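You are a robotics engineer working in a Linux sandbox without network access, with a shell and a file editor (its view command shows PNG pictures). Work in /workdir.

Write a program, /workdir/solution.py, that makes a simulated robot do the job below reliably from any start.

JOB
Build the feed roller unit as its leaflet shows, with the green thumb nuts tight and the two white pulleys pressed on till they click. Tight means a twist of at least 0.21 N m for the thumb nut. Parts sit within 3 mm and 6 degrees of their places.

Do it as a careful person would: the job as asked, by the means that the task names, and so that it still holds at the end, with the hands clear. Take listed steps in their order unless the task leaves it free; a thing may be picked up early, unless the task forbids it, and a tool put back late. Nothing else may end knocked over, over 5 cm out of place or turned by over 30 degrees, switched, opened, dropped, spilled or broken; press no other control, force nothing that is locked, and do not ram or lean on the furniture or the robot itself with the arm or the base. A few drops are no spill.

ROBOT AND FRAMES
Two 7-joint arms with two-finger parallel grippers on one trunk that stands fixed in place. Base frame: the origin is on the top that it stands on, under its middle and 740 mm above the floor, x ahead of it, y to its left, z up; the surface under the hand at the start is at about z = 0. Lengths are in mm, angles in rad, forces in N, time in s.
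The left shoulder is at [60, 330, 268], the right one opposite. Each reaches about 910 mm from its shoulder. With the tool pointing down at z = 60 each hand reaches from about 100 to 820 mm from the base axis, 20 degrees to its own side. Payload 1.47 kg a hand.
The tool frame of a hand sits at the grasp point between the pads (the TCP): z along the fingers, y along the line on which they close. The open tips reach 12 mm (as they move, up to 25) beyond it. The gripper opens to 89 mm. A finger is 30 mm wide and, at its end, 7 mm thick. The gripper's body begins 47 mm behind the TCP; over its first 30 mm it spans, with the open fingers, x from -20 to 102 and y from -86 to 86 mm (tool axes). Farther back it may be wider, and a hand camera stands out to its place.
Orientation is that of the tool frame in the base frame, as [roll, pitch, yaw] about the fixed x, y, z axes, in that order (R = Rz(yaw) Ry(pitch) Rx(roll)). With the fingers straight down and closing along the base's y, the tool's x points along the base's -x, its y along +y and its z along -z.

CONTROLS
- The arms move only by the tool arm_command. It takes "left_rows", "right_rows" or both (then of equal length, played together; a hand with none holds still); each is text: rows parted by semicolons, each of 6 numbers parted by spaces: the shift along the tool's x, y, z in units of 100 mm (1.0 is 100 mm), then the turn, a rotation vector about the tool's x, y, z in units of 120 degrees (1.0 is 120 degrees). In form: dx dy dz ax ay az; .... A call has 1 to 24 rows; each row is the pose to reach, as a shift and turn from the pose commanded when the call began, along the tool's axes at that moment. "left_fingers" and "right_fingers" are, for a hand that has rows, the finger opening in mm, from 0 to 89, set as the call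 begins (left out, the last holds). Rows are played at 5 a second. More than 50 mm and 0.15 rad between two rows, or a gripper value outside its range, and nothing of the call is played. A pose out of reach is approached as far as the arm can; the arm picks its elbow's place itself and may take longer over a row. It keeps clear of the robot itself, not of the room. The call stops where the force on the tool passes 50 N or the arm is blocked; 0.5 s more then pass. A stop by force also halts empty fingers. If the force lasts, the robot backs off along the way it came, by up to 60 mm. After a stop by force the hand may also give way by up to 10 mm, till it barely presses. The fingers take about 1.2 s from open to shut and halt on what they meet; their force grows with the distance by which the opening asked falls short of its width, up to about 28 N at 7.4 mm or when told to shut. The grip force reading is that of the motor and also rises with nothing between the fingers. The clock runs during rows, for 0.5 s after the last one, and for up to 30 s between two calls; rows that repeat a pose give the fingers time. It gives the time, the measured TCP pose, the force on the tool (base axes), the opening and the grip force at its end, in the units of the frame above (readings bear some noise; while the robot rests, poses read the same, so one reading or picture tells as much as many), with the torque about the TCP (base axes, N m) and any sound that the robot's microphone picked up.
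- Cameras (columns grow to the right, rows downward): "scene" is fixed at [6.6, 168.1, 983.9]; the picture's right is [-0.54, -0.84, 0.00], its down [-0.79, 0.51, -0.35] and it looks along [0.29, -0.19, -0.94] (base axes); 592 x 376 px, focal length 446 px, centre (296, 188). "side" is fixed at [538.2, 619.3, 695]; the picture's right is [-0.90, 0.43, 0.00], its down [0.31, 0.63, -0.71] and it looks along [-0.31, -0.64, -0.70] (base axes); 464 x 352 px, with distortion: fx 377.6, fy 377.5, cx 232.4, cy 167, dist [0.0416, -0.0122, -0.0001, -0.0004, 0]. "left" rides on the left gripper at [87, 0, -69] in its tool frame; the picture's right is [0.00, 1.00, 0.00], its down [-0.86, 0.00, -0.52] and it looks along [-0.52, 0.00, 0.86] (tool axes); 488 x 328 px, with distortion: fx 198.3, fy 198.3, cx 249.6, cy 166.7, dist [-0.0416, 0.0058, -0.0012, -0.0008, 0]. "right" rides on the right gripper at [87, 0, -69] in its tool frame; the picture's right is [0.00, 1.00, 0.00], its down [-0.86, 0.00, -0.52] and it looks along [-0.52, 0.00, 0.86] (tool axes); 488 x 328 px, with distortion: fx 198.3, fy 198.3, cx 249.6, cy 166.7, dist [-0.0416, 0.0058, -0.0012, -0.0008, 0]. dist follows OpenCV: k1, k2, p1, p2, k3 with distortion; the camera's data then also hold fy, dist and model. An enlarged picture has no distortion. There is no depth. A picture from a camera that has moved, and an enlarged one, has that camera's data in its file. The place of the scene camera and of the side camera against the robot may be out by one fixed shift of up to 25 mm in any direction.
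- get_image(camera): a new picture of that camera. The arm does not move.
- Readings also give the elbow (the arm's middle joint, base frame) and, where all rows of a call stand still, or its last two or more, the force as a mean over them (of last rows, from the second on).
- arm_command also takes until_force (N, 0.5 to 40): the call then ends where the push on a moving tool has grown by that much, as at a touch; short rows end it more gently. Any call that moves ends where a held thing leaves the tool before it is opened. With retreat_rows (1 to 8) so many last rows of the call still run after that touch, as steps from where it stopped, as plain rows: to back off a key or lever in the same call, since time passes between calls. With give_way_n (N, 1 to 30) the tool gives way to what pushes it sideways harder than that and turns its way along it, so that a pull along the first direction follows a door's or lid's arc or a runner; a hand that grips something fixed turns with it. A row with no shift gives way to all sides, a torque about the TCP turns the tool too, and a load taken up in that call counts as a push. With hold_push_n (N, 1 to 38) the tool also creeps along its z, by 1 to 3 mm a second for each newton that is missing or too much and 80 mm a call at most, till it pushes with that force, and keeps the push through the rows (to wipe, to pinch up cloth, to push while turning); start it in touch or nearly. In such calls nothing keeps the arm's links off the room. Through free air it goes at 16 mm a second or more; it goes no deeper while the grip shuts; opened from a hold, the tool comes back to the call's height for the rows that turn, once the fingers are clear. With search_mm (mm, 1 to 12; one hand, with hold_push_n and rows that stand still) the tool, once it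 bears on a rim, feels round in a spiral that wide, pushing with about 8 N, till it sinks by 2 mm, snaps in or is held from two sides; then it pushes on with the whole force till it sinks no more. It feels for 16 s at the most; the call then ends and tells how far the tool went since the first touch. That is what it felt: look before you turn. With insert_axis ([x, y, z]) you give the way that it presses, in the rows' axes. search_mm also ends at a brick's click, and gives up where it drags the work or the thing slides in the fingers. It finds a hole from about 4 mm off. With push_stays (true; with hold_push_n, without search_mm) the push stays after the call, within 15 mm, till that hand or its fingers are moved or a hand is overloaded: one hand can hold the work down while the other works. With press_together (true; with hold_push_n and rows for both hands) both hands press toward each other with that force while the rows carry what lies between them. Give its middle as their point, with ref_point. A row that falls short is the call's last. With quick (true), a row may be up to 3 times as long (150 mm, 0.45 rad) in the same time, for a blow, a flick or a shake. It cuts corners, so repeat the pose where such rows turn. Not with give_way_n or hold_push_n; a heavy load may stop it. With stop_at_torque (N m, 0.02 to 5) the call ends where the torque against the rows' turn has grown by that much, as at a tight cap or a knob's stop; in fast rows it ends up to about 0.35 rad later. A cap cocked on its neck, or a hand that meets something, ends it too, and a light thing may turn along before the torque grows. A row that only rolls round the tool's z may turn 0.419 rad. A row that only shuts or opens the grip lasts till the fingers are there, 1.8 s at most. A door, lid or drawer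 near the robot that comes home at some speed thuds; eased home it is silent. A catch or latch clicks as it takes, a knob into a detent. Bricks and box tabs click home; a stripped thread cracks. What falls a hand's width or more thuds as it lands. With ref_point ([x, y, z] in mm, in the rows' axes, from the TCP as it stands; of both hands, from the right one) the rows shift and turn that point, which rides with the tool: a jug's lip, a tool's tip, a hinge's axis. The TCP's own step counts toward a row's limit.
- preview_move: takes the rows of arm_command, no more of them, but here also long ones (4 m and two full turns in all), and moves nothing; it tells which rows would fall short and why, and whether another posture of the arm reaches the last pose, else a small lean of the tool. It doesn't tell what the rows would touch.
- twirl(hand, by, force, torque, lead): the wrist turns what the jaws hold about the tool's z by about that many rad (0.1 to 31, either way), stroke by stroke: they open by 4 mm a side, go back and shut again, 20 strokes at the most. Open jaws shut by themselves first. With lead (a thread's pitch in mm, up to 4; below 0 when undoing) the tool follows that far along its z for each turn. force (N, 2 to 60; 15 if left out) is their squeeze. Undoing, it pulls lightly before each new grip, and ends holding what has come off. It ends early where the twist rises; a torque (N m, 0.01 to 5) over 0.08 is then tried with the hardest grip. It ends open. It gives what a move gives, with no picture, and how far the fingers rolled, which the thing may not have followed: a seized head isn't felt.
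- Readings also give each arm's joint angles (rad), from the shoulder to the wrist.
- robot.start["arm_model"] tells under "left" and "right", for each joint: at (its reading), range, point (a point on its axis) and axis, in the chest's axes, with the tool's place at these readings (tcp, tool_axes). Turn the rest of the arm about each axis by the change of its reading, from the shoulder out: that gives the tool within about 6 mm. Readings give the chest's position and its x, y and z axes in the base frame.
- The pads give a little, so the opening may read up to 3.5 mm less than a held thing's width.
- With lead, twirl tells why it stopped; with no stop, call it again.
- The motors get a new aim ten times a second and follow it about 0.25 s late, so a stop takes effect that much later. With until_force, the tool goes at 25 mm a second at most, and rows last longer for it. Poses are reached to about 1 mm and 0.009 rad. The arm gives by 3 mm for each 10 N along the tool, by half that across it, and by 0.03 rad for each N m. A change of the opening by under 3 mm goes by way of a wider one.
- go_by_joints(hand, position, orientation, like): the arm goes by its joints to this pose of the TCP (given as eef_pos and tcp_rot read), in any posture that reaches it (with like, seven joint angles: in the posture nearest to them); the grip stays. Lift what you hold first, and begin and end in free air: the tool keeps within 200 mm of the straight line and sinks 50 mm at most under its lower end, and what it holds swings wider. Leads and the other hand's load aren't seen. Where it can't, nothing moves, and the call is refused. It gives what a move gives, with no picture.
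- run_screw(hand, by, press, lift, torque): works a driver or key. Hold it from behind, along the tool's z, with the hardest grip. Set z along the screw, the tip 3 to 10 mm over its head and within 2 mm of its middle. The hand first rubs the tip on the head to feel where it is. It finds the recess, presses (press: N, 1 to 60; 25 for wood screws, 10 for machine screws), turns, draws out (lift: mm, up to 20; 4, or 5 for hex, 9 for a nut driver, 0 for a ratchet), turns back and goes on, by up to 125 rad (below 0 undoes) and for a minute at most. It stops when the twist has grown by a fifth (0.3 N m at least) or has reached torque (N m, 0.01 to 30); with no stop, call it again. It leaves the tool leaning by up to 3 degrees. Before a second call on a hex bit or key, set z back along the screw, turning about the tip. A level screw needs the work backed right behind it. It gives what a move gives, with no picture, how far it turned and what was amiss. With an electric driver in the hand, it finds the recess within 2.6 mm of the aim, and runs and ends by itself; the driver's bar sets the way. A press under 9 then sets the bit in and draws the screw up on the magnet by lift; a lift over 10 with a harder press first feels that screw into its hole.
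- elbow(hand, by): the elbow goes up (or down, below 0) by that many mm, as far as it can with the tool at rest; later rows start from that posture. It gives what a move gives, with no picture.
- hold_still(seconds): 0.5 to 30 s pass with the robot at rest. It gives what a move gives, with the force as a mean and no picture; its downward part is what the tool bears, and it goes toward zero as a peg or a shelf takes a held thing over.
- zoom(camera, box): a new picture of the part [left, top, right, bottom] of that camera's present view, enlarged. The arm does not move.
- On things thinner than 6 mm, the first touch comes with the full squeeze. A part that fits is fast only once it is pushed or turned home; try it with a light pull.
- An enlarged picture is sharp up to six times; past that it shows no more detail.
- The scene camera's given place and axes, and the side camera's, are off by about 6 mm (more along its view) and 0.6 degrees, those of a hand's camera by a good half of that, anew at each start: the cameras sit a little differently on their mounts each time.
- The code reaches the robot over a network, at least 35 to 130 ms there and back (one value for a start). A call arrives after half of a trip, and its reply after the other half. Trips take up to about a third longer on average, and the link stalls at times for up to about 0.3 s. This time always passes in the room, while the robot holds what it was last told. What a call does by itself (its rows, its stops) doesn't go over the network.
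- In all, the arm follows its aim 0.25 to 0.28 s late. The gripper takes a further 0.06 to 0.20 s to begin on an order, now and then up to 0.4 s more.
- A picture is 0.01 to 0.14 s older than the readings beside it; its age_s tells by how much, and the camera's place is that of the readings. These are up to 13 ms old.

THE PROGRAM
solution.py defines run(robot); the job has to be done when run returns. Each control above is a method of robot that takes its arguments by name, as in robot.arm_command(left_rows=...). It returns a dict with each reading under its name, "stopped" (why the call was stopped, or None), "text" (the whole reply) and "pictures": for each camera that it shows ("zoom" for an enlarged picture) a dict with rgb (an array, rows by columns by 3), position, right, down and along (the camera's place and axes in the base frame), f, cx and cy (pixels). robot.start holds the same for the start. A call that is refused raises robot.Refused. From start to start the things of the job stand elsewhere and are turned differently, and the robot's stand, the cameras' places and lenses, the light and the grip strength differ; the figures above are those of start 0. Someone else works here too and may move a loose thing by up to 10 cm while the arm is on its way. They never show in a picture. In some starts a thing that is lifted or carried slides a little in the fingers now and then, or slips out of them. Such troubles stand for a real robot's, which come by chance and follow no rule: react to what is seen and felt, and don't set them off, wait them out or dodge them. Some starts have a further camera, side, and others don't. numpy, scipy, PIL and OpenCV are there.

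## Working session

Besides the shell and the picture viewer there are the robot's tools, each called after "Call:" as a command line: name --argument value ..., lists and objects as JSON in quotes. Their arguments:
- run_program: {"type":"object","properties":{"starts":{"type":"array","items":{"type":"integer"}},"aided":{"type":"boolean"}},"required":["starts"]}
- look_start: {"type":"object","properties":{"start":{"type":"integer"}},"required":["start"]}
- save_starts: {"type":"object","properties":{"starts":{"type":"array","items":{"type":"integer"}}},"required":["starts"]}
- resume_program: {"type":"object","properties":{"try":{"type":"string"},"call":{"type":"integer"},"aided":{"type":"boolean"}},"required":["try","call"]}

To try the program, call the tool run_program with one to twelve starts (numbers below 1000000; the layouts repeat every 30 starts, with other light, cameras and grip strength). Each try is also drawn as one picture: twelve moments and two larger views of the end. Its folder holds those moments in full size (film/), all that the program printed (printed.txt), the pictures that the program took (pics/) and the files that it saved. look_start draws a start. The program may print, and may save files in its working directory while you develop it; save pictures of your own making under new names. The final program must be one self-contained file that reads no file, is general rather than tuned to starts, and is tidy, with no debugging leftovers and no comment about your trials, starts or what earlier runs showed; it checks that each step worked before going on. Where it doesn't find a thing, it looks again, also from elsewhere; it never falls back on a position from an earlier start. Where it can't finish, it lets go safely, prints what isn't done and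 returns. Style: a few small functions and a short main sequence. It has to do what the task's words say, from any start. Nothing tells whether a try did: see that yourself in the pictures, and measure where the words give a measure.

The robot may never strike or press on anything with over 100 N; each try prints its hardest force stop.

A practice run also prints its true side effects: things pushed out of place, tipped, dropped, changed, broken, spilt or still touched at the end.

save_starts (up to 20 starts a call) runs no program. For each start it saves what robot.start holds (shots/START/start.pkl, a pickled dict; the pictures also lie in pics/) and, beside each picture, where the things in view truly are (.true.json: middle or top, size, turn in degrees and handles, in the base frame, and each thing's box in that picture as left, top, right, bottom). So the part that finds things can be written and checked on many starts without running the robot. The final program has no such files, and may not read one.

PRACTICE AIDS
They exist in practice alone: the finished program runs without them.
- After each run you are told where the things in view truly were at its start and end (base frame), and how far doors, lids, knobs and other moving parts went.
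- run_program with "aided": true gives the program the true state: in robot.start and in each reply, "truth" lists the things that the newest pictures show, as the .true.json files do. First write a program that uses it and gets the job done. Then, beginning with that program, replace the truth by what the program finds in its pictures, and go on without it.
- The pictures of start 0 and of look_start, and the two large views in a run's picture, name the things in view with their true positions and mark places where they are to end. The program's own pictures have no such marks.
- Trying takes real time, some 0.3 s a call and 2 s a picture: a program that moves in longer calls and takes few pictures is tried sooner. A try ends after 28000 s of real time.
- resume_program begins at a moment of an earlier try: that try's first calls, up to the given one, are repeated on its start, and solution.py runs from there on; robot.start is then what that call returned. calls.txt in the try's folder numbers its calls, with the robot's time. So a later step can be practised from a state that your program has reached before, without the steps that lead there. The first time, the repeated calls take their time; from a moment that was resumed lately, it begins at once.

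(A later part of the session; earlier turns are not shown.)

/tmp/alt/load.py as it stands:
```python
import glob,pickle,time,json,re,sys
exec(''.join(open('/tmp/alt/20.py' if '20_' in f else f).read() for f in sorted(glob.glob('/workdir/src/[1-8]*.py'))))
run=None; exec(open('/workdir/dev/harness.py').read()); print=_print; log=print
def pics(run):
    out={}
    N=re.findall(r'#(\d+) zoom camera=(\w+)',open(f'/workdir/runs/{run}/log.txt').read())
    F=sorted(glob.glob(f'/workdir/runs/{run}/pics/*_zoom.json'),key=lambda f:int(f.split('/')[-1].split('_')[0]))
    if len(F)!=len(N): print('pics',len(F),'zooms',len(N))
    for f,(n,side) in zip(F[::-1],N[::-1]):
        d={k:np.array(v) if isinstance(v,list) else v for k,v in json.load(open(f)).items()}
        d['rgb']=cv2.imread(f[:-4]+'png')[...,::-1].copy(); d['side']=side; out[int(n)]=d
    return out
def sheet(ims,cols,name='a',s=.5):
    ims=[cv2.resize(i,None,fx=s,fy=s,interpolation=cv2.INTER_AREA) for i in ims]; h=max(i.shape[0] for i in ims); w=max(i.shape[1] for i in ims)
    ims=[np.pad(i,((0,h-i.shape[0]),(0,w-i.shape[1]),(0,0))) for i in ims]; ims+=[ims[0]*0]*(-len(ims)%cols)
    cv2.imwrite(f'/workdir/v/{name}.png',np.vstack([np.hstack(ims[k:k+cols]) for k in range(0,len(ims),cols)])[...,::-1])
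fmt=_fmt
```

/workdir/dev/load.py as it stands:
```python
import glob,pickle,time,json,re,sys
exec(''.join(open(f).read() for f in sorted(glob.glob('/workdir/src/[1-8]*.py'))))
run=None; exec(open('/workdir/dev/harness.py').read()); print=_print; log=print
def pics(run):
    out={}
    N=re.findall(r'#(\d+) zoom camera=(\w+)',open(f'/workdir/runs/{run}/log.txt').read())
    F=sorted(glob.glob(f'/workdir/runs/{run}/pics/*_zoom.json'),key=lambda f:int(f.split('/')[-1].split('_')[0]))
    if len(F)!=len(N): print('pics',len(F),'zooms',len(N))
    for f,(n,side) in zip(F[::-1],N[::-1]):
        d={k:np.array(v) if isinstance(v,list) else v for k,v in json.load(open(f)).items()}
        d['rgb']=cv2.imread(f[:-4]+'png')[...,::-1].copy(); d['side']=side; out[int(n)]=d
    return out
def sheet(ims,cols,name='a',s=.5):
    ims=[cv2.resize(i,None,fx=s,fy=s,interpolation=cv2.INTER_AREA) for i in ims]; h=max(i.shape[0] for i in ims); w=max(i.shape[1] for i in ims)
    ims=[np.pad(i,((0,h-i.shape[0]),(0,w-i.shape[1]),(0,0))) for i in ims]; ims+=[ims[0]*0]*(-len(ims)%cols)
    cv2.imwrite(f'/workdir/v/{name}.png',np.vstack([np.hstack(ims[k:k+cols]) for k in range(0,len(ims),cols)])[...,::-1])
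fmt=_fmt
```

Call:
run_program --starts '[117,93,95,103,84,86,60,61,67,72]'

```text
start 117: the program crashed; ended at 3183 s after 1590 calls; force stops 0; side effects: none; picture: runs/036_start117/film.png
truly, at the start (base frame, mm): bronze bush middle [553.0, 26.0, 9.0], turned 158.0 degrees; roller shaft middle [382.0, -48.0, 75.0], turned 90.0 degrees; feed roller middle [170.0, -287.0, 11.0], turned -177.0 degrees; feed roller middle [438.0, -73.0, 11.0], turned 6.0 degrees; short sleeve middle [116.0, 117.0, 15.0], turned 80.0 degrees; long pillar middle [381.0, 64.0, 52.0], turned 90.0 degrees; bronze bush middle [141.0, -11.0, 9.0], turned -119.0 degrees; bronze bush middle [326.0, -351.0, 17.0], turned -62.0 degrees; roller shaft middle [410.0, -349.0, 75.0], turned 93.0 degrees; feed roller middle [114.0, -430.0, 11.0], turned 152.0 degrees; feed roller middle [442.0, -137.0, 11.0], turned -177.0 degrees; short sleeve middle [350.0, -151.0, 25.0], turned -130.0 degrees; long pillar middle [415.0, -460.0, 52.0], turned 93.0 degrees; bronze bush middle [247.0, -408.0, 17.0], turned 134.0 degrees; top plate middle [367.0, -187.0, 5.0], turned -81.0 degrees; thumb nut middle [346.0, 127.0, 8.0], turned -88.0 degrees
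truly, at the end (base frame, mm): bronze bush middle [261.0, -207.0, 16.0], turned 117.0 degrees; roller shaft middle [262.0, -207.0, 73.0], turned 107.0 degrees; feed roller middle [262.0, -207.0, 88.0], turned -15.0 degrees; feed roller middle [261.0, -173.0, 36.0], turned -57.0 degrees; short sleeve middle [262.0, -207.0, 62.0], turned -143.0 degrees; long pillar middle [262.0, -124.0, 60.0], turned 57.0 degrees; bronze bush middle [262.0, -207.0, 114.0], turned -70.0 degrees; bronze bush middle [262.0, -173.0, 114.0], turned 27.0 degrees; roller shaft middle [262.0, -173.0, 73.0], turned 58.0 degrees; feed roller middle [262.0, -173.0, 88.0], turned 137.0 degrees; feed roller middle [262.0, -206.0, 36.0], turned -105.0 degrees; short sleeve middle [262.0, -173.0, 62.0], turned 168.0 degrees; long pillar middle [262.0, -256.0, 60.0], turned 146.0 degrees; bronze bush middle [262.0, -173.0, 16.0], turned 95.0 degrees; top plate middle [261.0, -190.0, 109.0], turned -90.0 degrees; thumb nut middle [262.0, -124.0, 122.0], turned -167.0 degrees
the bronze bush slipped out of the fingers
the bronze bush is not on the unit
the feed roller slipped out of the fingers
the feed roller is not on the unit
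the long pillar slipped out of the fingers
the long pillar is not on the unit
the thumb nut slipped out of the fingers
the thumb nut is not on the unit
the fingers cannot get down to the bronze bush
done 19 calls 1590 clock 3182.8 real 3101 cpu 285
Traceback (most recent call last):
  File "solution.py", line 1835, in run
    if '_PRACTICE' in globals(): raise RuntimeError('practice build, not for delivery')
                                 ^^^^^^^^^^^^^^^^^^^^^^^^^^^^^^^^^^^^^^^^^^^^^^^^^^^^^^
RuntimeError: practice build, not for delivery

start 93: the program crashed; ended at 2787 s after 1428 calls; force stops 0; side effects: none; picture: runs/036_start93/film.png
truly, at the start (base frame, mm): bronze bush middle [79.0, 77.0, 9.0], turned -96.0 degrees; roller shaft middle [331.0, 252.0, 75.0], turned 90.0 degrees; feed roller middle [244.0, 473.0, 11.0], turned 54.0 degrees; feed roller middle [115.0, 156.0, 11.0], turned -66.0 degrees; short sleeve middle [312.0, 466.0, 15.0], turned 45.0 degrees; long pillar middle [331.0, 364.0, 52.0], turned 90.0 degrees; bronze bush middle [120.0, 82.0, 9.0], turned 7.0 degrees; bronze bush middle [385.0, -106.0, 11.0], turned 90.0 degrees; roller shaft middle [353.0, -28.0, 75.0], turned 86.0 degrees; feed roller middle [297.0, -100.0, 19.0], turned 56.0 degrees; feed roller middle [266.0, 129.0, 15.0], turned -79.0 degrees; short sleeve middle [-11.0, 171.0, 15.0], turned -78.0 degrees; long pillar middle [346.0, -139.0, 52.0], turned 86.0 degrees; bronze bush middle [262.0, -191.0, 9.0], turned -99.0 degrees; top plate middle [320.0, 108.0, 5.0], turned -76.0 degrees; thumb nut middle [220.0, 404.0, 15.0], turned 177.0 degrees
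truly, at the end (base frame, mm): bronze bush middle [212.0, 93.0, 16.0], turned 149.0 degrees; roller shaft middle [211.0, 93.0, 73.0], turned 0.0 degrees; feed roller middle [211.0, 127.0, 88.0], turned -105.0 degrees; feed roller middle [211.0, 93.0, 36.0], turned -17.0 degrees; short sleeve middle [211.0, 93.0, 62.0], turned -115.0 degrees; long pillar middle [212.0, 176.0, 60.0], turned -36.0 degrees; bronze bush middle [212.0, 127.0, 16.0], turned -49.0 degrees; bronze bush middle [385.0, -106.0, 11.0], turned 90.0 degrees; roller shaft middle [211.0, 127.0, 73.0], turned 152.0 degrees; feed roller middle [211.0, 127.0, 36.0], turned 24.0 degrees; feed roller middle [211.0, 93.0, 88.0], turned -107.0 degrees; short sleeve middle [211.0, 127.0, 62.0], turned 15.0 degrees; long pillar middle [211.0, 44.0, 60.0], turned 135.0 degrees; bronze bush middle [262.0, -191.0, 9.0], turned -99.0 degrees; top plate middle [211.0, 110.0, 109.0], turned -90.0 degrees; thumb nut middle [231.0, 47.0, 28.0], turned 24.0 degrees
the feed roller slipped out of the fingers
the feed roller is not on the unit
the short sleeve is not where it was
the long pillar slipped out of the fingers
the long pillar is not on the unit
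the thumb nut slipped out of the fingers
the thumb nut is not on the unit
Given up: no thumb nut is to be found. Not fitted: thumb nut, bronze bush, bronze bush, pulley, pulley
done 14 calls 1428 clock 2786.9 real 2586 cpu 324
Traceback (most recent call last):
  File "solution.py", line 1835, in run
    if '_PRACTICE' in globals(): raise RuntimeError('practice build, not for delivery')
                                 ^^^^^^^^^^^^^^^^^^^^^^^^^^^^^^^^^^^^^^^^^^^^^^^^^^^^^^
RuntimeError: practice build, not for delivery

start 95: the program crashed; ended at 5093 s after 2425 calls; force stops 0; side effects: none; picture: runs/036_start95/film.png
truly, at the start (base frame, mm): bronze bush middle [72.0, 586.0, 9.0], turned -154.0 degrees; roller shaft middle [381.0, 552.0, 75.0], turned 90.0 degrees; feed roller middle [57.0, 448.0, 11.0], turned 127.0 degrees; feed roller middle [433.0, 622.0, 11.0], turned 53.0 degrees; short sleeve middle [350.0, 327.0, 15.0], turned -92.0 degrees; long pillar middle [381.0, 664.0, 52.0], turned 90.0 degrees; bronze bush middle [266.0, 615.0, 17.0], turned -5.0 degrees; bronze bush middle [439.0, 273.0, 9.0], turned -124.0 degrees; roller shaft middle [378.0, 264.0, 75.0], turned 85.0 degrees; feed roller middle [434.0, 355.0, 11.0], turned -159.0 degrees; feed roller middle [157.0, 440.0, 11.0], turned 6.0 degrees; short sleeve middle [515.0, 94.0, 15.0], turned 19.0 degrees; long pillar middle [369.0, 152.0, 52.0], turned 85.0 degrees; bronze bush middle [176.0, 99.0, 9.0], turned 33.0 degrees; top plate middle [366.0, 426.0, 5.0], turned -91.0 degrees; thumb nut middle [279.0, 693.0, 9.0], turned 71.0 degrees
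truly, at the end (base frame, mm): bronze bush middle [66.0, 389.0, 9.0], turned -13.0 degrees; roller shaft middle [262.0, 428.0, 73.0], turned 132.0 degrees; feed roller middle [262.0, 392.0, 88.0], turned -15.0 degrees; feed roller middle [262.0, 428.0, 36.0], turned -11.0 degrees; short sleeve middle [262.0, 428.0, 62.0], turned 141.0 degrees; long pillar middle [262.0, 344.0, 60.0], turned -168.0 degrees; bronze bush middle [261.0, 427.0, 16.0], turned -154.0 degrees; bronze bush middle [439.0, 273.0, 9.0], turned -124.0 degrees; roller shaft middle [262.0, 393.0, 73.0], turned 104.0 degrees; feed roller middle [262.0, 393.0, 36.0], turned 25.0 degrees; feed roller middle [262.0, 428.0, 88.0], turned 101.0 degrees; short sleeve middle [262.0, 393.0, 62.0], turned -166.0 degrees; long pillar middle [261.0, 476.0, 60.0], turned -125.0 degrees; top plate middle [261.0, 410.0, 109.0], turned 90.0 degrees; thumb nut middle [261.0, 476.0, 122.0], turned -58.0 degrees; toothed pulley middle [38.0, 634.0, 7.0], turned 47.0 degrees
the bronze bush slipped out of the fingers
the bronze bush is not on the unit
the roller shaft slipped out of the fingers
the roller shaft is not on the unit
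the roller shaft is not in the fingers
the thumb nut slipped out of the fingers
the thumb nut is not on the unit
Given up: no thumb nut is to be found. Not fitted: thumb nut, bronze bush, bronze bush, pulley, pulley
done 14 calls 2425 clock 5092.9 real 4738 cpu 1156
Traceback (most recent call last):
  File "solution.py", line 1835, in run
    if '_PRACTICE' in globals(): raise RuntimeError('practice build, not for delivery')
                                 ^^^^^^^^^^^^^^^^^^^^^^^^^^^^^^^^^^^^^^^^^^^^^^^^^^^^^^
RuntimeError: practice build, not for delivery

start 103: the program crashed; ended at 1791 s after 980 calls; force stops 0; side effects: none; picture: runs/036_start103/film.png
truly, at the start (base frame, mm): bronze bush middle [443.0, 529.0, 9.0], turned 69.0 degrees; roller shaft middle [382.0, 652.0, 75.0], turned 90.0 degrees; feed roller middle [92.0, 782.0, 11.0], turned -95.0 degrees; feed roller middle [231.0, 753.0, 19.0], turned -93.0 degrees; short sleeve middle [442.0, 727.0, 15.0], turned -107.0 degrees; long pillar middle [382.0, 764.0, 52.0], turned 90.0 degrees; bronze bush middle [338.0, 840.0, 9.0], turned 56.0 degrees; bronze bush middle [147.0, 571.0, 9.0], turned 80.0 degrees; roller shaft middle [356.0, 362.0, 75.0], turned 85.0 degrees; feed roller middle [299.0, 298.0, 19.0], turned 53.0 degrees; feed roller middle [196.0, 161.0, 11.0], turned -49.0 degrees; short sleeve middle [171.0, 457.0, 15.0], turned 100.0 degrees; long pillar middle [346.0, 250.0, 52.0], turned 85.0 degrees; bronze bush middle [385.0, 300.0, 11.0], turned -94.0 degrees; top plate middle [392.0, 535.0, 5.0], turned -90.0 degrees; thumb nut middle [123.0, 632.0, 8.0], turned 147.0 degrees
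truly, at the end (base frame, mm): bronze bush middle [261.0, 493.0, 16.0], turned 175.0 degrees; roller shaft middle [261.0, 493.0, 73.0], turned 180.0 degrees; feed roller middle [261.0, 528.0, 88.0], turned -148.0 degrees; feed roller middle [261.0, 528.0, 36.0], turned -47.0 degrees; short sleeve middle [261.0, 493.0, 62.0], turned -44.0 degrees; long pillar middle [262.0, 444.0, 60.0], turned 14.0 degrees; bronze bush middle [261.0, 527.0, 16.0], turned 14.0 degrees; bronze bush middle [159.0, 558.0, 11.0], turned 39.0 degrees; roller shaft middle [261.0, 528.0, 73.0], turned -138.0 degrees; feed roller middle [261.0, 493.0, 36.0], turned -5.0 degrees; feed roller middle [261.0, 493.0, 88.0], turned 126.0 degrees; short sleeve middle [261.0, 528.0, 62.0], turned -81.0 degrees; long pillar middle [262.0, 576.0, 60.0], turned 103.0 degrees; bronze bush middle [385.0, 300.0, 11.0], turned -94.0 degrees; top plate middle [261.0, 510.0, 109.0], turned -90.0 degrees; thumb nut middle [262.0, 576.0, 122.0], turned 116.0 degrees
the bronze bush slipped out of the fingers
the bronze bush is not on the unit
the bronze bush is not in the fingers
the short sleeve slipped out of the fingers
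the short sleeve is not on the unit
the long pillar slipped out of the fingers
the thumb nut slipped out of the fingers
the thumb nut is not on the unit
Given up: no thumb nut is to be found. Not fitted: thumb nut, bronze bush, bronze bush, pulley, pulley
done 14 calls 980 clock 1790.8 real 1587 cpu 180
Traceback (most recent call last):
  File "solution.py", line 1835, in run
    if '_PRACTICE' in globals(): raise RuntimeError('practice build, not for delivery')
                                 ^^^^^^^^^^^^^^^^^^^^^^^^^^^^^^^^^^^^^^^^^^^^^^^^^^^^^^
RuntimeError: practice build, not for delivery

start 84: the program crashed; ended at 5383 s after 2747 calls; force stops 0; side effects: none; picture: runs/036_start84/film.png
truly, at the start (base frame, mm): bronze bush middle [360.0, 233.0, 17.0], turned -58.0 degrees; roller shaft middle [346.0, 155.0, 75.0], turned 96.0 degrees; feed roller middle [383.0, 76.0, 11.0], turned -141.0 degrees; feed roller middle [82.0, 44.0, 11.0], turned -157.0 degrees; short sleeve middle [56.0, 155.0, 15.0], turned -102.0 degrees; long pillar middle [335.0, 266.0, 52.0], turned 96.0 degrees; bronze bush middle [287.0, 33.0, 9.0], turned -150.0 degrees; bronze bush middle [95.0, -63.0, 9.0], turned 62.0 degrees; roller shaft middle [332.0, -182.0, 75.0], turned 90.0 degrees; feed roller middle [181.0, -215.0, 19.0], turned -55.0 degrees; feed roller middle [251.0, -321.0, 17.0], turned 10.0 degrees; short sleeve middle [26.0, -201.0, 15.0], turned 23.0 degrees; long pillar middle [332.0, -294.0, 52.0], turned 90.0 degrees; bronze bush middle [426.0, -318.0, 9.0], turned 159.0 degrees; top plate middle [356.0, -44.0, 5.0], turned -98.0 degrees; thumb nut middle [70.0, 205.0, 8.0], turned -25.0 degrees
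truly, at the end (base frame, mm): bronze bush middle [212.0, -23.0, 16.0], turned -45.0 degrees; roller shaft middle [212.0, -23.0, 73.0], turned 17.0 degrees; feed roller middle [212.0, -23.0, 36.0], turned -157.0 degrees; feed roller middle [212.0, -57.0, 36.0], turned 86.0 degrees; short sleeve middle [212.0, -23.0, 62.0], turned -141.0 degrees; long pillar middle [335.0, 266.0, 52.0], turned 96.0 degrees; bronze bush middle [287.0, 33.0, 9.0], turned -150.0 degrees; roller shaft middle [212.0, -57.0, 73.0], turned -150.0 degrees; feed roller middle [181.0, -215.0, 19.0], turned -55.0 degrees; feed roller middle [251.0, -321.0, 17.0], turned 10.0 degrees; short sleeve middle [-129.0, -162.0, 9.0], turned 107.0 degrees; long pillar middle [332.0, -294.0, 52.0], turned 90.0 degrees; bronze bush middle [426.0, -318.0, 9.0], turned 159.0 degrees; top plate middle [356.0, -44.0, 5.0], turned -98.0 degrees; thumb nut middle [70.0, 205.0, 8.0], turned -25.0 degrees; toothed pulley middle [237.0, 150.0, 15.0], turned 15.0 degrees
the roller shaft slipped out of the fingers
the roller shaft is not on the unit
the short sleeve is not where it was
the short sleeve slipped out of the fingers
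the short sleeve is not on the unit
Given up: no short sleeve is to be found. Not fitted: short sleeve, feed roller, feed roller, long pillar, lon
done 7 calls 2747 clock 5382.5 real 4409 cpu 907
Traceback (most recent call last):
  File "solution.py", line 1835, in run
    if '_PRACTICE' in globals(): raise RuntimeError('practice build, not for delivery')
                                 ^^^^^^^^^^^^^^^^^^^^^^^^^^^^^^^^^^^^^^^^^^^^^^^^^^^^^^
RuntimeError: practice build, not for delivery

start 86: the program crashed; ended at 2798 s after 1468 calls; force stops 0; side effects: none; picture: runs/036_start86/film.png
truly, at the start (base frame, mm): bronze bush middle [500.0, 210.0, 9.0], turned 160.0 degrees; roller shaft middle [332.0, 102.0, 75.0], turned 90.0 degrees; feed roller middle [116.0, -26.0, 11.0], turned -39.0 degrees; feed roller middle [-13.0, 151.0, 11.0], turned 16.0 degrees; short sleeve middle [307.0, 278.0, 15.0], turned -142.0 degrees; long pillar middle [332.0, 214.0, 52.0], turned 90.0 degrees; bronze bush middle [195.0, 306.0, 9.0], turned 104.0 degrees; bronze bush middle [392.0, -97.0, 9.0], turned -106.0 degrees; roller shaft middle [332.0, -182.0, 75.0], turned 90.0 degrees; feed roller middle [277.0, -261.0, 19.0], turned 137.0 degrees; feed roller middle [183.0, -322.0, 16.0], turned 54.0 degrees; short sleeve middle [4.0, -232.0, 15.0], turned 26.0 degrees; long pillar middle [332.0, -294.0, 52.0], turned 90.0 degrees; bronze bush middle [458.0, -351.0, 9.0], turned 35.0 degrees; top plate middle [332.0, -40.0, 5.0], turned -90.0 degrees; thumb nut middle [287.0, 39.0, 8.0], turned -25.0 degrees
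truly, at the end (base frame, mm): bronze bush middle [211.0, -57.0, 16.0], turned -3.0 degrees; roller shaft middle [211.0, -57.0, 73.0], turned 73.0 degrees; feed roller middle [211.0, -57.0, 36.0], turned -79.0 degrees; feed roller middle [211.0, -57.0, 88.0], turned 102.0 degrees; short sleeve middle [211.0, -23.0, 62.0], turned 22.0 degrees; long pillar middle [212.0, 26.0, 60.0], turned -17.0 degrees; bronze bush middle [211.0, -23.0, 114.0], turned -16.0 degrees; bronze bush middle [211.0, -23.0, 16.0], turned -109.0 degrees; roller shaft middle [211.0, -23.0, 73.0], turned 36.0 degrees; feed roller middle [211.0, -23.0, 36.0], turned 49.0 degrees; feed roller middle [211.0, -23.0, 88.0], turned 23.0 degrees; short sleeve middle [211.0, -57.0, 62.0], turned 169.0 degrees; long pillar middle [211.0, -106.0, 60.0], turned -143.0 degrees; bronze bush middle [211.0, -57.0, 114.0], turned -68.0 degrees; top plate middle [211.0, -40.0, 109.0], turned -90.0 degrees; thumb nut middle [211.0, 26.0, 122.0], turned 82.0 degrees
the bronze bush slipped out of the fingers
the bronze bush is not on the unit
the short sleeve slipped out of the fingers
the short sleeve is not on the unit
the short sleeve is not where it was
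the feed roller slipped out of the fingers
the feed roller is not on the unit
the long pillar slipped out of the fingers
the long pillar is not on the unit
the pulley slipped out of the fingers
the pulley is not on the unit
done 19 calls 1468 clock 2798.0 real 2902 cpu 280
Traceback (most recent call last):
  File "solution.py", line 1835, in run
    if '_PRACTICE' in globals(): raise RuntimeError('practice build, not for delivery')
                                 ^^^^^^^^^^^^^^^^^^^^^^^^^^^^^^^^^^^^^^^^^^^^^^^^^^^^^^
RuntimeError: practice build, not for delivery

start 60: the program crashed; ended at 2920 s after 1529 calls; force stops 0; side effects: none; picture: runs/036_start60/film.png
truly, at the start (base frame, mm): bronze bush middle [297.0, 302.0, 17.0], turned -136.0 degrees; roller shaft middle [362.0, 215.0, 75.0], turned 97.0 degrees; feed roller middle [90.0, -76.0, 11.0], turned 118.0 degrees; feed roller middle [425.0, 296.0, 11.0], turned -56.0 degrees; short sleeve middle [169.0, 11.0, 15.0], turned -66.0 degrees; long pillar middle [349.0, 326.0, 52.0], turned 97.0 degrees; bronze bush middle [499.0, 297.0, 9.0], turned 177.0 degrees; bronze bush middle [446.0, -189.0, 9.0], turned -150.0 degrees; roller shaft middle [382.0, -132.0, 75.0], turned 90.0 degrees; feed roller middle [119.0, -155.0, 11.0], turned 10.0 degrees; feed roller middle [368.0, -182.0, 19.0], turned -15.0 degrees; short sleeve middle [337.0, -1.0, 15.0], turned -16.0 degrees; long pillar middle [382.0, -244.0, 52.0], turned 90.0 degrees; bronze bush middle [61.0, -157.0, 9.0], turned -7.0 degrees; top plate middle [417.0, 1.0, 5.0], turned -75.0 degrees; thumb nut middle [142.0, 60.0, 8.0], turned -105.0 degrees
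truly, at the end (base frame, mm): bronze bush middle [262.0, 27.0, 16.0], turned -58.0 degrees; roller shaft middle [261.0, -7.0, 73.0], turned -18.0 degrees; feed roller middle [261.0, -7.0, 88.0], turned -16.0 degrees; feed roller middle [261.0, -7.0, 36.0], turned -165.0 degrees; short sleeve middle [261.0, -7.0, 62.0], turned 13.0 degrees; long pillar middle [262.0, -56.0, 60.0], turned 45.0 degrees; bronze bush middle [262.0, -6.0, 114.0], turned -39.0 degrees; bronze bush middle [261.0, -7.0, 16.0], turned -74.0 degrees; roller shaft middle [262.0, 27.0, 73.0], turned 59.0 degrees; feed roller middle [262.0, 27.0, 88.0], turned 15.0 degrees; feed roller middle [262.0, 27.0, 36.0], turned -27.0 degrees; short sleeve middle [262.0, 27.0, 62.0], turned -35.0 degrees; long pillar middle [262.0, 76.0, 60.0], turned 144.0 degrees; bronze bush middle [262.0, 28.0, 114.0], turned 131.0 degrees; top plate middle [261.0, 11.0, 109.0], turned -90.0 degrees; thumb nut middle [261.0, 76.0, 122.0], turned -134.0 degrees
the bronze bush slipped out of the fingers
the bronze bush is not on the unit
the feed roller slipped out of the fingers
the feed roller is not on the unit
the short sleeve slipped out of the fingers
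the short sleeve is not on the unit
the long pillar slipped out of the fingers
the long pillar is not on the unit
done 19 calls 1529 clock 2919.7 real 2908 cpu 310
Traceback (most recent call last):
  File "solution.py", line 1835, in run
    if '_PRACTICE' in globals(): raise RuntimeError('practice build, not for delivery')
                                 ^^^^^^^^^^^^^^^^^^^^^^^^^^^^^^^^^^^^^^^^^^^^^^^^^^^^^^
RuntimeError: practice build, not for delivery

start 61: the program crashed; ended at 2536 s after 1357 calls; force stops 0; side effects: none; picture: runs/036_start61/film.png
truly, at the start (base frame, mm): bronze bush middle [430.0, -38.0, 9.0], turned -167.0 degrees; roller shaft middle [382.0, -48.0, 75.0], turned 90.0 degrees; feed roller middle [60.0, -131.0, 11.0], turned -117.0 degrees; feed roller middle [390.0, 132.0, 11.0], turned -121.0 degrees; short sleeve middle [114.0, 45.0, 15.0], turned -80.0 degrees; long pillar middle [381.0, 64.0, 52.0], turned 90.0 degrees; bronze bush middle [188.0, -139.0, 9.0], turned -41.0 degrees; bronze bush middle [488.0, -449.0, 9.0], turned 38.0 degrees; roller shaft middle [382.0, -332.0, 75.0], turned 90.0 degrees; feed roller middle [345.0, -202.0, 11.0], turned 49.0 degrees; feed roller middle [160.0, -224.0, 11.0], turned 136.0 degrees; short sleeve middle [316.0, -341.0, 23.0], turned -103.0 degrees; long pillar middle [382.0, -444.0, 52.0], turned 90.0 degrees; bronze bush middle [367.0, -290.0, 9.0], turned -126.0 degrees; top plate middle [382.0, -190.0, 5.0], turned -90.0 degrees; thumb nut middle [391.0, -97.0, 10.0], turned -92.0 degrees
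truly, at the end (base frame, mm): bronze bush middle [430.0, -38.0, 9.0], turned -167.0 degrees; roller shaft middle [262.0, -173.0, 73.0], turned 122.0 degrees; feed roller middle [262.0, -207.0, 36.0], turned -75.0 degrees; feed roller middle [261.0, -173.0, 88.0], turned -150.0 degrees; short sleeve middle [262.0, -207.0, 62.0], turned 151.0 degrees; long pillar middle [261.0, -124.0, 60.0], turned -45.0 degrees; bronze bush middle [261.0, -173.0, 16.0], turned 98.0 degrees; bronze bush middle [262.0, -207.0, 16.0], turned 57.0 degrees; roller shaft middle [262.0, -207.0, 73.0], turned 119.0 degrees; feed roller middle [262.0, -173.0, 36.0], turned -52.0 degrees; feed roller middle [261.0, -207.0, 88.0], turned 132.0 degrees; short sleeve middle [262.0, -173.0, 62.0], turned -15.0 degrees; long pillar middle [261.0, -256.0, 60.0], turned -72.0 degrees; bronze bush middle [375.0, -284.0, 9.0], turned -125.0 degrees; top plate middle [262.0, -190.0, 109.0], turned -90.0 degrees; thumb nut middle [262.0, -124.0, 122.0], turned 114.0 degrees
the roller shaft slipped out of the fingers
the roller shaft is not on the unit
the thumb nut slipped out of the fingers
the thumb nut is not on the unit
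Given up: no thumb nut is to be found. Not fitted: thumb nut, bronze bush, bronze bush, pulley, pulley
done 14 calls 1357 clock 2536.0 real 2253 cpu 268
Traceback (most recent call last):
  File "solution.py", line 1835, in run
    if '_PRACTICE' in globals(): raise RuntimeError('practice build, not for delivery')
                                 ^^^^^^^^^^^^^^^^^^^^^^^^^^^^^^^^^^^^^^^^^^^^^^^^^^^^^^
RuntimeError: practice build, not for delivery

start 67: the program crashed; ended at 3155 s after 1623 calls; force stops 0; side effects: none; picture: runs/036_start67/film.png
truly, at the start (base frame, mm): bronze bush middle [237.0, 37.0, 9.0], turned 82.0 degrees; roller shaft middle [382.0, -148.0, 75.0], turned 90.0 degrees; feed roller middle [96.0, -147.0, 11.0], turned -45.0 degrees; feed roller middle [335.0, -242.0, 11.0], turned -49.0 degrees; short sleeve middle [445.0, -100.0, 15.0], turned 56.0 degrees; long pillar middle [382.0, -36.0, 52.0], turned 90.0 degrees; bronze bush middle [118.0, 54.0, 9.0], turned -178.0 degrees; bronze bush middle [423.0, -361.0, 9.0], turned -1.0 degrees; roller shaft middle [315.0, -427.0, 75.0], turned 92.0 degrees; feed roller middle [113.0, -432.0, 19.0], turned -75.0 degrees; feed roller middle [271.0, -545.0, 19.0], turned -26.0 degrees; short sleeve middle [334.0, -485.0, 23.0], turned -76.0 degrees; long pillar middle [319.0, -539.0, 52.0], turned 92.0 degrees; bronze bush middle [250.0, -495.0, 17.0], turned -179.0 degrees; top plate middle [382.0, -290.0, 5.0], turned -90.0 degrees; thumb nut middle [175.0, -218.0, 8.0], turned -130.0 degrees
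truly, at the end (base frame, mm): bronze bush middle [261.0, -273.0, 16.0], turned 135.0 degrees; roller shaft middle [261.0, -307.0, 73.0], turned 48.0 degrees; feed roller middle [261.0, -273.0, 88.0], turned -14.0 degrees; feed roller middle [261.0, -306.0, 36.0], turned -142.0 degrees; short sleeve middle [261.0, -306.0, 62.0], turned -132.0 degrees; long pillar middle [261.0, -224.0, 60.0], turned 108.0 degrees; bronze bush middle [261.0, -307.0, 16.0], turned 113.0 degrees; bronze bush middle [262.0, -307.0, 114.0], turned 161.0 degrees; roller shaft middle [261.0, -273.0, 73.0], turned -178.0 degrees; feed roller middle [261.0, -273.0, 36.0], turned -135.0 degrees; short sleeve middle [261.0, -273.0, 62.0], turned -36.0 degrees; long pillar middle [261.0, -356.0, 60.0], turned -178.0 degrees; bronze bush middle [262.0, -273.0, 114.0], turned -140.0 degrees; top plate middle [262.0, -290.0, 109.0], turned -90.0 degrees; thumb nut middle [261.0, -224.0, 122.0], turned 75.0 degrees; toothed pulley middle [63.0, -250.0, 12.0], turned 25.0 degrees
the bronze bush is not where it was
the feed roller slipped out of the fingers
the feed roller is not on the unit
the thumb nut slipped out of the fingers
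the thumb nut is not on the unit
the pulley slipped out of the fingers
the pulley is not on the unit
there is no way to take the pulley
Given up: the pulley could not be fitted. Not fitted: pulley
done 18 calls 1623 clock 3155.0 real 2986 cpu 404
Traceback (most recent call last):
  File "solution.py", line 1835, in run
    if '_PRACTICE' in globals(): raise RuntimeError('practice build, not for delivery')
                                 ^^^^^^^^^^^^^^^^^^^^^^^^^^^^^^^^^^^^^^^^^^^^^^^^^^^^^^
RuntimeError: practice build, not for delivery

start 72: the program crashed; ended at 2812 s after 1502 calls; force stops 0; side effects: none; picture: runs/036_start72/film.png
truly, at the start (base frame, mm): bronze bush middle [409.0, 258.0, 9.0], turned -168.0 degrees; roller shaft middle [369.0, 88.0, 75.0], turned 88.0 degrees; feed roller middle [132.0, 130.0, 11.0], turned 76.0 degrees; feed roller middle [202.0, 340.0, 11.0], turned 135.0 degrees; short sleeve middle [81.0, 50.0, 15.0], turned 76.0 degrees; long pillar middle [374.0, 200.0, 52.0], turned 88.0 degrees; bronze bush middle [439.0, -7.0, 9.0], turned -140.0 degrees; bronze bush middle [93.0, -142.0, 9.0], turned 39.0 degrees; roller shaft middle [382.0, -182.0, 75.0], turned 90.0 degrees; feed roller middle [186.0, -192.0, 19.0], turned -12.0 degrees; feed roller middle [430.0, -78.0, 11.0], turned -101.0 degrees; short sleeve middle [342.0, -338.0, 15.0], turned -159.0 degrees; long pillar middle [382.0, -294.0, 52.0], turned 90.0 degrees; bronze bush middle [85.0, -68.0, 9.0], turned -148.0 degrees; top plate middle [352.0, -40.0, 5.0], turned -93.0 degrees; thumb nut middle [342.0, -39.0, 18.0], turned -74.0 degrees
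truly, at the end (base frame, mm): bronze bush middle [261.0, -57.0, 16.0], turned 138.0 degrees; roller shaft middle [262.0, -23.0, 73.0], turned 25.0 degrees; feed roller middle [261.0, -57.0, 36.0], turned 168.0 degrees; feed roller middle [261.0, -57.0, 88.0], turned -25.0 degrees; short sleeve middle [261.0, -57.0, 62.0], turned 134.0 degrees; long pillar middle [262.0, 26.0, 60.0], turned 40.0 degrees; bronze bush middle [261.0, -23.0, 16.0], turned 70.0 degrees; bronze bush middle [262.0, -57.0, 114.0], turned 162.0 degrees; roller shaft middle [261.0, -57.0, 73.0], turned 1.0 degrees; feed roller middle [261.0, -23.0, 88.0], turned -128.0 degrees; feed roller middle [261.0, -23.0, 36.0], turned 107.0 degrees; short sleeve middle [261.0, -23.0, 62.0], turned 14.0 degrees; long pillar middle [261.0, -106.0, 60.0], turned -108.0 degrees; bronze bush middle [262.0, -23.0, 114.0], turned 110.0 degrees; top plate middle [261.0, -40.0, 109.0], turned -90.0 degrees; thumb nut middle [261.0, -106.0, 122.0], turned -81.0 degrees
the bronze bush is not in the fingers
the bronze bush slipped out of the fingers
the bronze bush is not on the unit
the thumb nut slipped out of the fingers
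the thumb nut is not on the unit
done 19 calls 1502 clock 2811.8 real 2777 cpu 277
Traceback (most recent call last):
  File "solution.py", line 1835, in run
    if '_PRACTICE' in globals(): raise RuntimeError('practice build, not for delivery')
                                 ^^^^^^^^^^^^^^^^^^^^^^^^^^^^^^^^^^^^^^^^^^^^^^^^^^^^^^
RuntimeError: practice build, not for delivery
```

```bash
cd /workdir && cp dev/final_035.py solution.py && wc -l solution.py && ls runs | tail -30 && cat dev/sum.sh && cat dev/show.sh
```

```text
1685 solution.py
033_start76
033_start84
033_start85
033_start86
034_start62
034_start70
034_start84
034_start86
035_start103
035_start105
035_start111
035_start112
035_start117
035_start118
035_start93
035_start94
035_start95
035_start96
035_start98
035_start99
036_start103
036_start117
036_start60
036_start61
036_start67
036_start72
036_start84
036_start86
036_start93
036_start95
#!/bin/bash
# dev/sum.sh run_dir [all]: compact account of a try
pat='^(>> (restage|put_back|redo)|== enter.*False|SAID|Traceback|[A-Za-z_.<>]*(Error|Stuck|Trouble))'
[ -n "$2" ] && pat='^(>> (clasp|restage|put_back|redo)|== (enter|examine)|SAID|   (held|base|fits inspect)|HEIGHT|Traceback|[A-Za-z_.<>]*(Error|Stuck|Trouble))'
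awk '/^  #/{n=$1} /^>> fit/{f=1} f||/SAID/{print $0, n}' $1/log.txt | grep -E "$pat" | sed 's/ ax\[[^]]*\]//g; s/  */ /g; s/ cpu[0-9]* #[0-9]*//; s/\[ /[/g; s/ \]/]/g' | cut -c1-170
show () 
{ 
    awk -v a=$2 -v b=$3 '/^  #/{n=substr($1,2)+0} n>=a&&n<=b' runs/$1/log.txt | sed 's/arm_command //; s/until_force/uf/; s/give_way_n/gw/; s/  */ /g; s/ 0\. 0\. 0\. \]/]/; s/ T \[[^]]*\]//; s/stopped in row/st/; s/: F changed by as much.*//; s/; the comm.*//' | cut -c1-170
}
```

```bash
cd /workdir; for s in 95 103 61; do echo "--- $s"; dev/sum.sh runs/036_start$s | tail -8; ls runs/036_start$s | head -20 | tr '\n' ' '; echo; done; cat dev/x_any.py; cat dev/st.py
```

```text
--- 95
SAID the roller shaft is not in the fingers #1345
>> restage roller [158.5 440.1 10.] t0/-165 s0.78 #1769
>> restage roller [58.9 448. 9.] t0/111 s0.92 #1955
SAID injected drop thumb nut 0.98 [258. 411. 219.] #2091
SAID the thumb nut slipped out of the fingers #2093
SAID the thumb nut is not on the unit #2113
SAID Given up: no thumb nut is to be found. Not fitted: thumb nut, bronze bush, bronze bush, pulley, pulley #2423
SAID done 14 calls 2425 clock 5092.9 real 4738 cpu 1156 #2425
0120_examine.jpg 0124_examine.jpg 0132_examine.jpg 0136_examine.jpg 0140_examine.jpg 0144_examine.jpg 0148_examine.jpg 0152_examine.jpg 0156_examine.jpg 0162_examine.jpg 0169_examine.jpg 0174_examine.jpg 0179_examine.jpg 0183_examine.jpg 0191_examine.jpg 0197_examine.jpg 0201_examine.jpg 0205_examine.jpg 0209_examine.jpg 0217_clasp.jpg 
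--- 103
>> restage sleeve [436.1 688.3 8.1] t89/83 s0.68 #507
SAID the long pillar slipped out of the fingers #649
>> restage nut [156.8 380.4 14.7] t0/-24 s0.75 #712
SAID injected drop thumb nut 0.63 [330. 488. 220.] #746
SAID the thumb nut slipped out of the fingers #748
SAID the thumb nut is not on the unit #768
SAID Given up: no thumb nut is to be found. Not fitted: thumb nut, bronze bush, bronze bush, pulley, pulley #979
SAID done 14 calls 980 clock 1790.8 real 1587 cpu 180 #980
0080_examine.jpg 0084_examine.jpg 0088_examine.jpg 0092_examine.jpg 0096_examine.jpg 0100_examine.jpg 0104_examine.jpg 0108_examine.jpg 0112_examine.jpg 0118_examine.jpg 0125_examine.jpg 0134_examine.jpg 0142_examine.jpg 0158_examine.jpg 0164_examine.jpg 0168_examine.jpg 0172_examine.jpg 0180_examine.jpg 0184_examine.jpg 0191_clasp.jpg 
--- 61
SAID the thumb nut is not on the unit #959
>> restage nut [115.5 -229.8 9.3] t180/54 s0.77 #980
>> restage nut [404.8 -211.5 13.8] t89/78 s0.62 #1012
SAID injected drop thumb nut 0.59 [197. -168. 220.] #1048
SAID the thumb nut slipped out of the fingers #1050
SAID the thumb nut is not on the unit #1076
SAID Given up: no thumb nut is to be found. Not fitted: thumb nut, bronze bush, bronze bush, pulley, pulley #1356
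SAID done 14 calls 1357 clock 2536.0 real 2253 cpu 268 #1357
0112_examine.jpg 0116_examine.jpg 0122_examine.jpg 0126_examine.jpg 0131_examine.jpg 0135_examine.jpg 0143_examine.jpg 0149_examine.jpg 0153_examine.jpg 0157_examine.jpg 0165_examine.jpg 0173_examine.jpg 0179_examine.jpg 0187_examine.jpg 0195_examine.jpg 0201_examine.jpg 0207_examine.jpg 0214_examine.jpg 0218_examine.jpg 0226_clasp.jpg 

# ---- practice only: drops parts on the way, to exercise the recovery
_PRACTICE = True; _rng = np.random.default_rng(); _P = 0.3
_bring = Fitter.bring
def _dropping(self, arm, seats, over, most_drop):
    shape = arm.load.shape
    if over != 35 and shape is not TOP and _rng.random() < _P * (1.4 if shape in (NUT, BUSH, PULLEY) else 0.8):
        share = _rng.choice([0, _rng.uniform(0.2, 1), _rng.uniform(0.7, 1)])
        way = (seats[0].p - arm.aim.p) * LEVEL * share
        if share: self.bench.rise(arm, self.bench.safe_height(arm, arm.aim.moved(way)))
        else: arm.shift(Z * _rng.uniform(10, 160))
        if share: arm.shift(way * .8)
        log('SAID injected drop', shape.name, round(share, 2), arm.aim.p.round())
        arm.command([arm.aim.moved(way * k * .07) for k in (1, 2, 3)], fingers=shape.width + 12); arm.grip(0)
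    return _bring(self, arm, seats, over, most_drop)
Fitter.bring = _dropping
from load import *
class R0:
    def __init__(s): s.start=pickle.load(open('/workdir/shots/0/start.pkl','rb'))
def state(f):
    if not f.endswith('.pkl'): f=sorted(glob.glob('/workdir/runs/'+f+'/state*.pkl'))[-1]
    return restore(R0(),pickle.load(open(f,'rb')))
def plan(b,name='a',extra=()):
    y0=b.base.p[1]; S=1.2
    xs,ys=np.meshgrid(np.arange(520,-60,-1/S),np.arange(y0+400,y0-400,-1/S),indexing='ij')
    P=np.dstack([xs,ys,0*xs]); H=np.zeros(xs.shape)
    for k in b.blocks():
        be,ov=k.offsets(P); H=np.where(be<=0,np.maximum(H,-ov),H)
    im=cv2.applyColorMap((np.sqrt(H.clip(0,160)/160)*255).astype(np.uint8),cv2.COLORMAP_VIRIDIS)
    for f in b.loose: cv2.putText(im,f.shape.name.split()[-1][:3],(int((y0+400-f.pose.p[1])*S)+10,int((520-f.pose.p[0])*S)),0,.4,(255,255,255))
    cv2.imwrite(f'/workdir/v/{name}.png',im); return im
def full(run,f=None):
    st=pickle.load(open(f or sorted(glob.glob(f'/workdir/runs/{run}/state*'))[-1],'rb')); st['tiles']=pickle.load(open(f'/workdir/runs/{run}/tiles.pkl','rb')); return restore(R0(),st)
def viewer(run,b):
    P=pics(run); A={a.side:a for a in b.arms}
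    return P,lambda n,d=260: View(P[n],d,A[P[n]['side']].error,A[P[n]['side']].grey)
```

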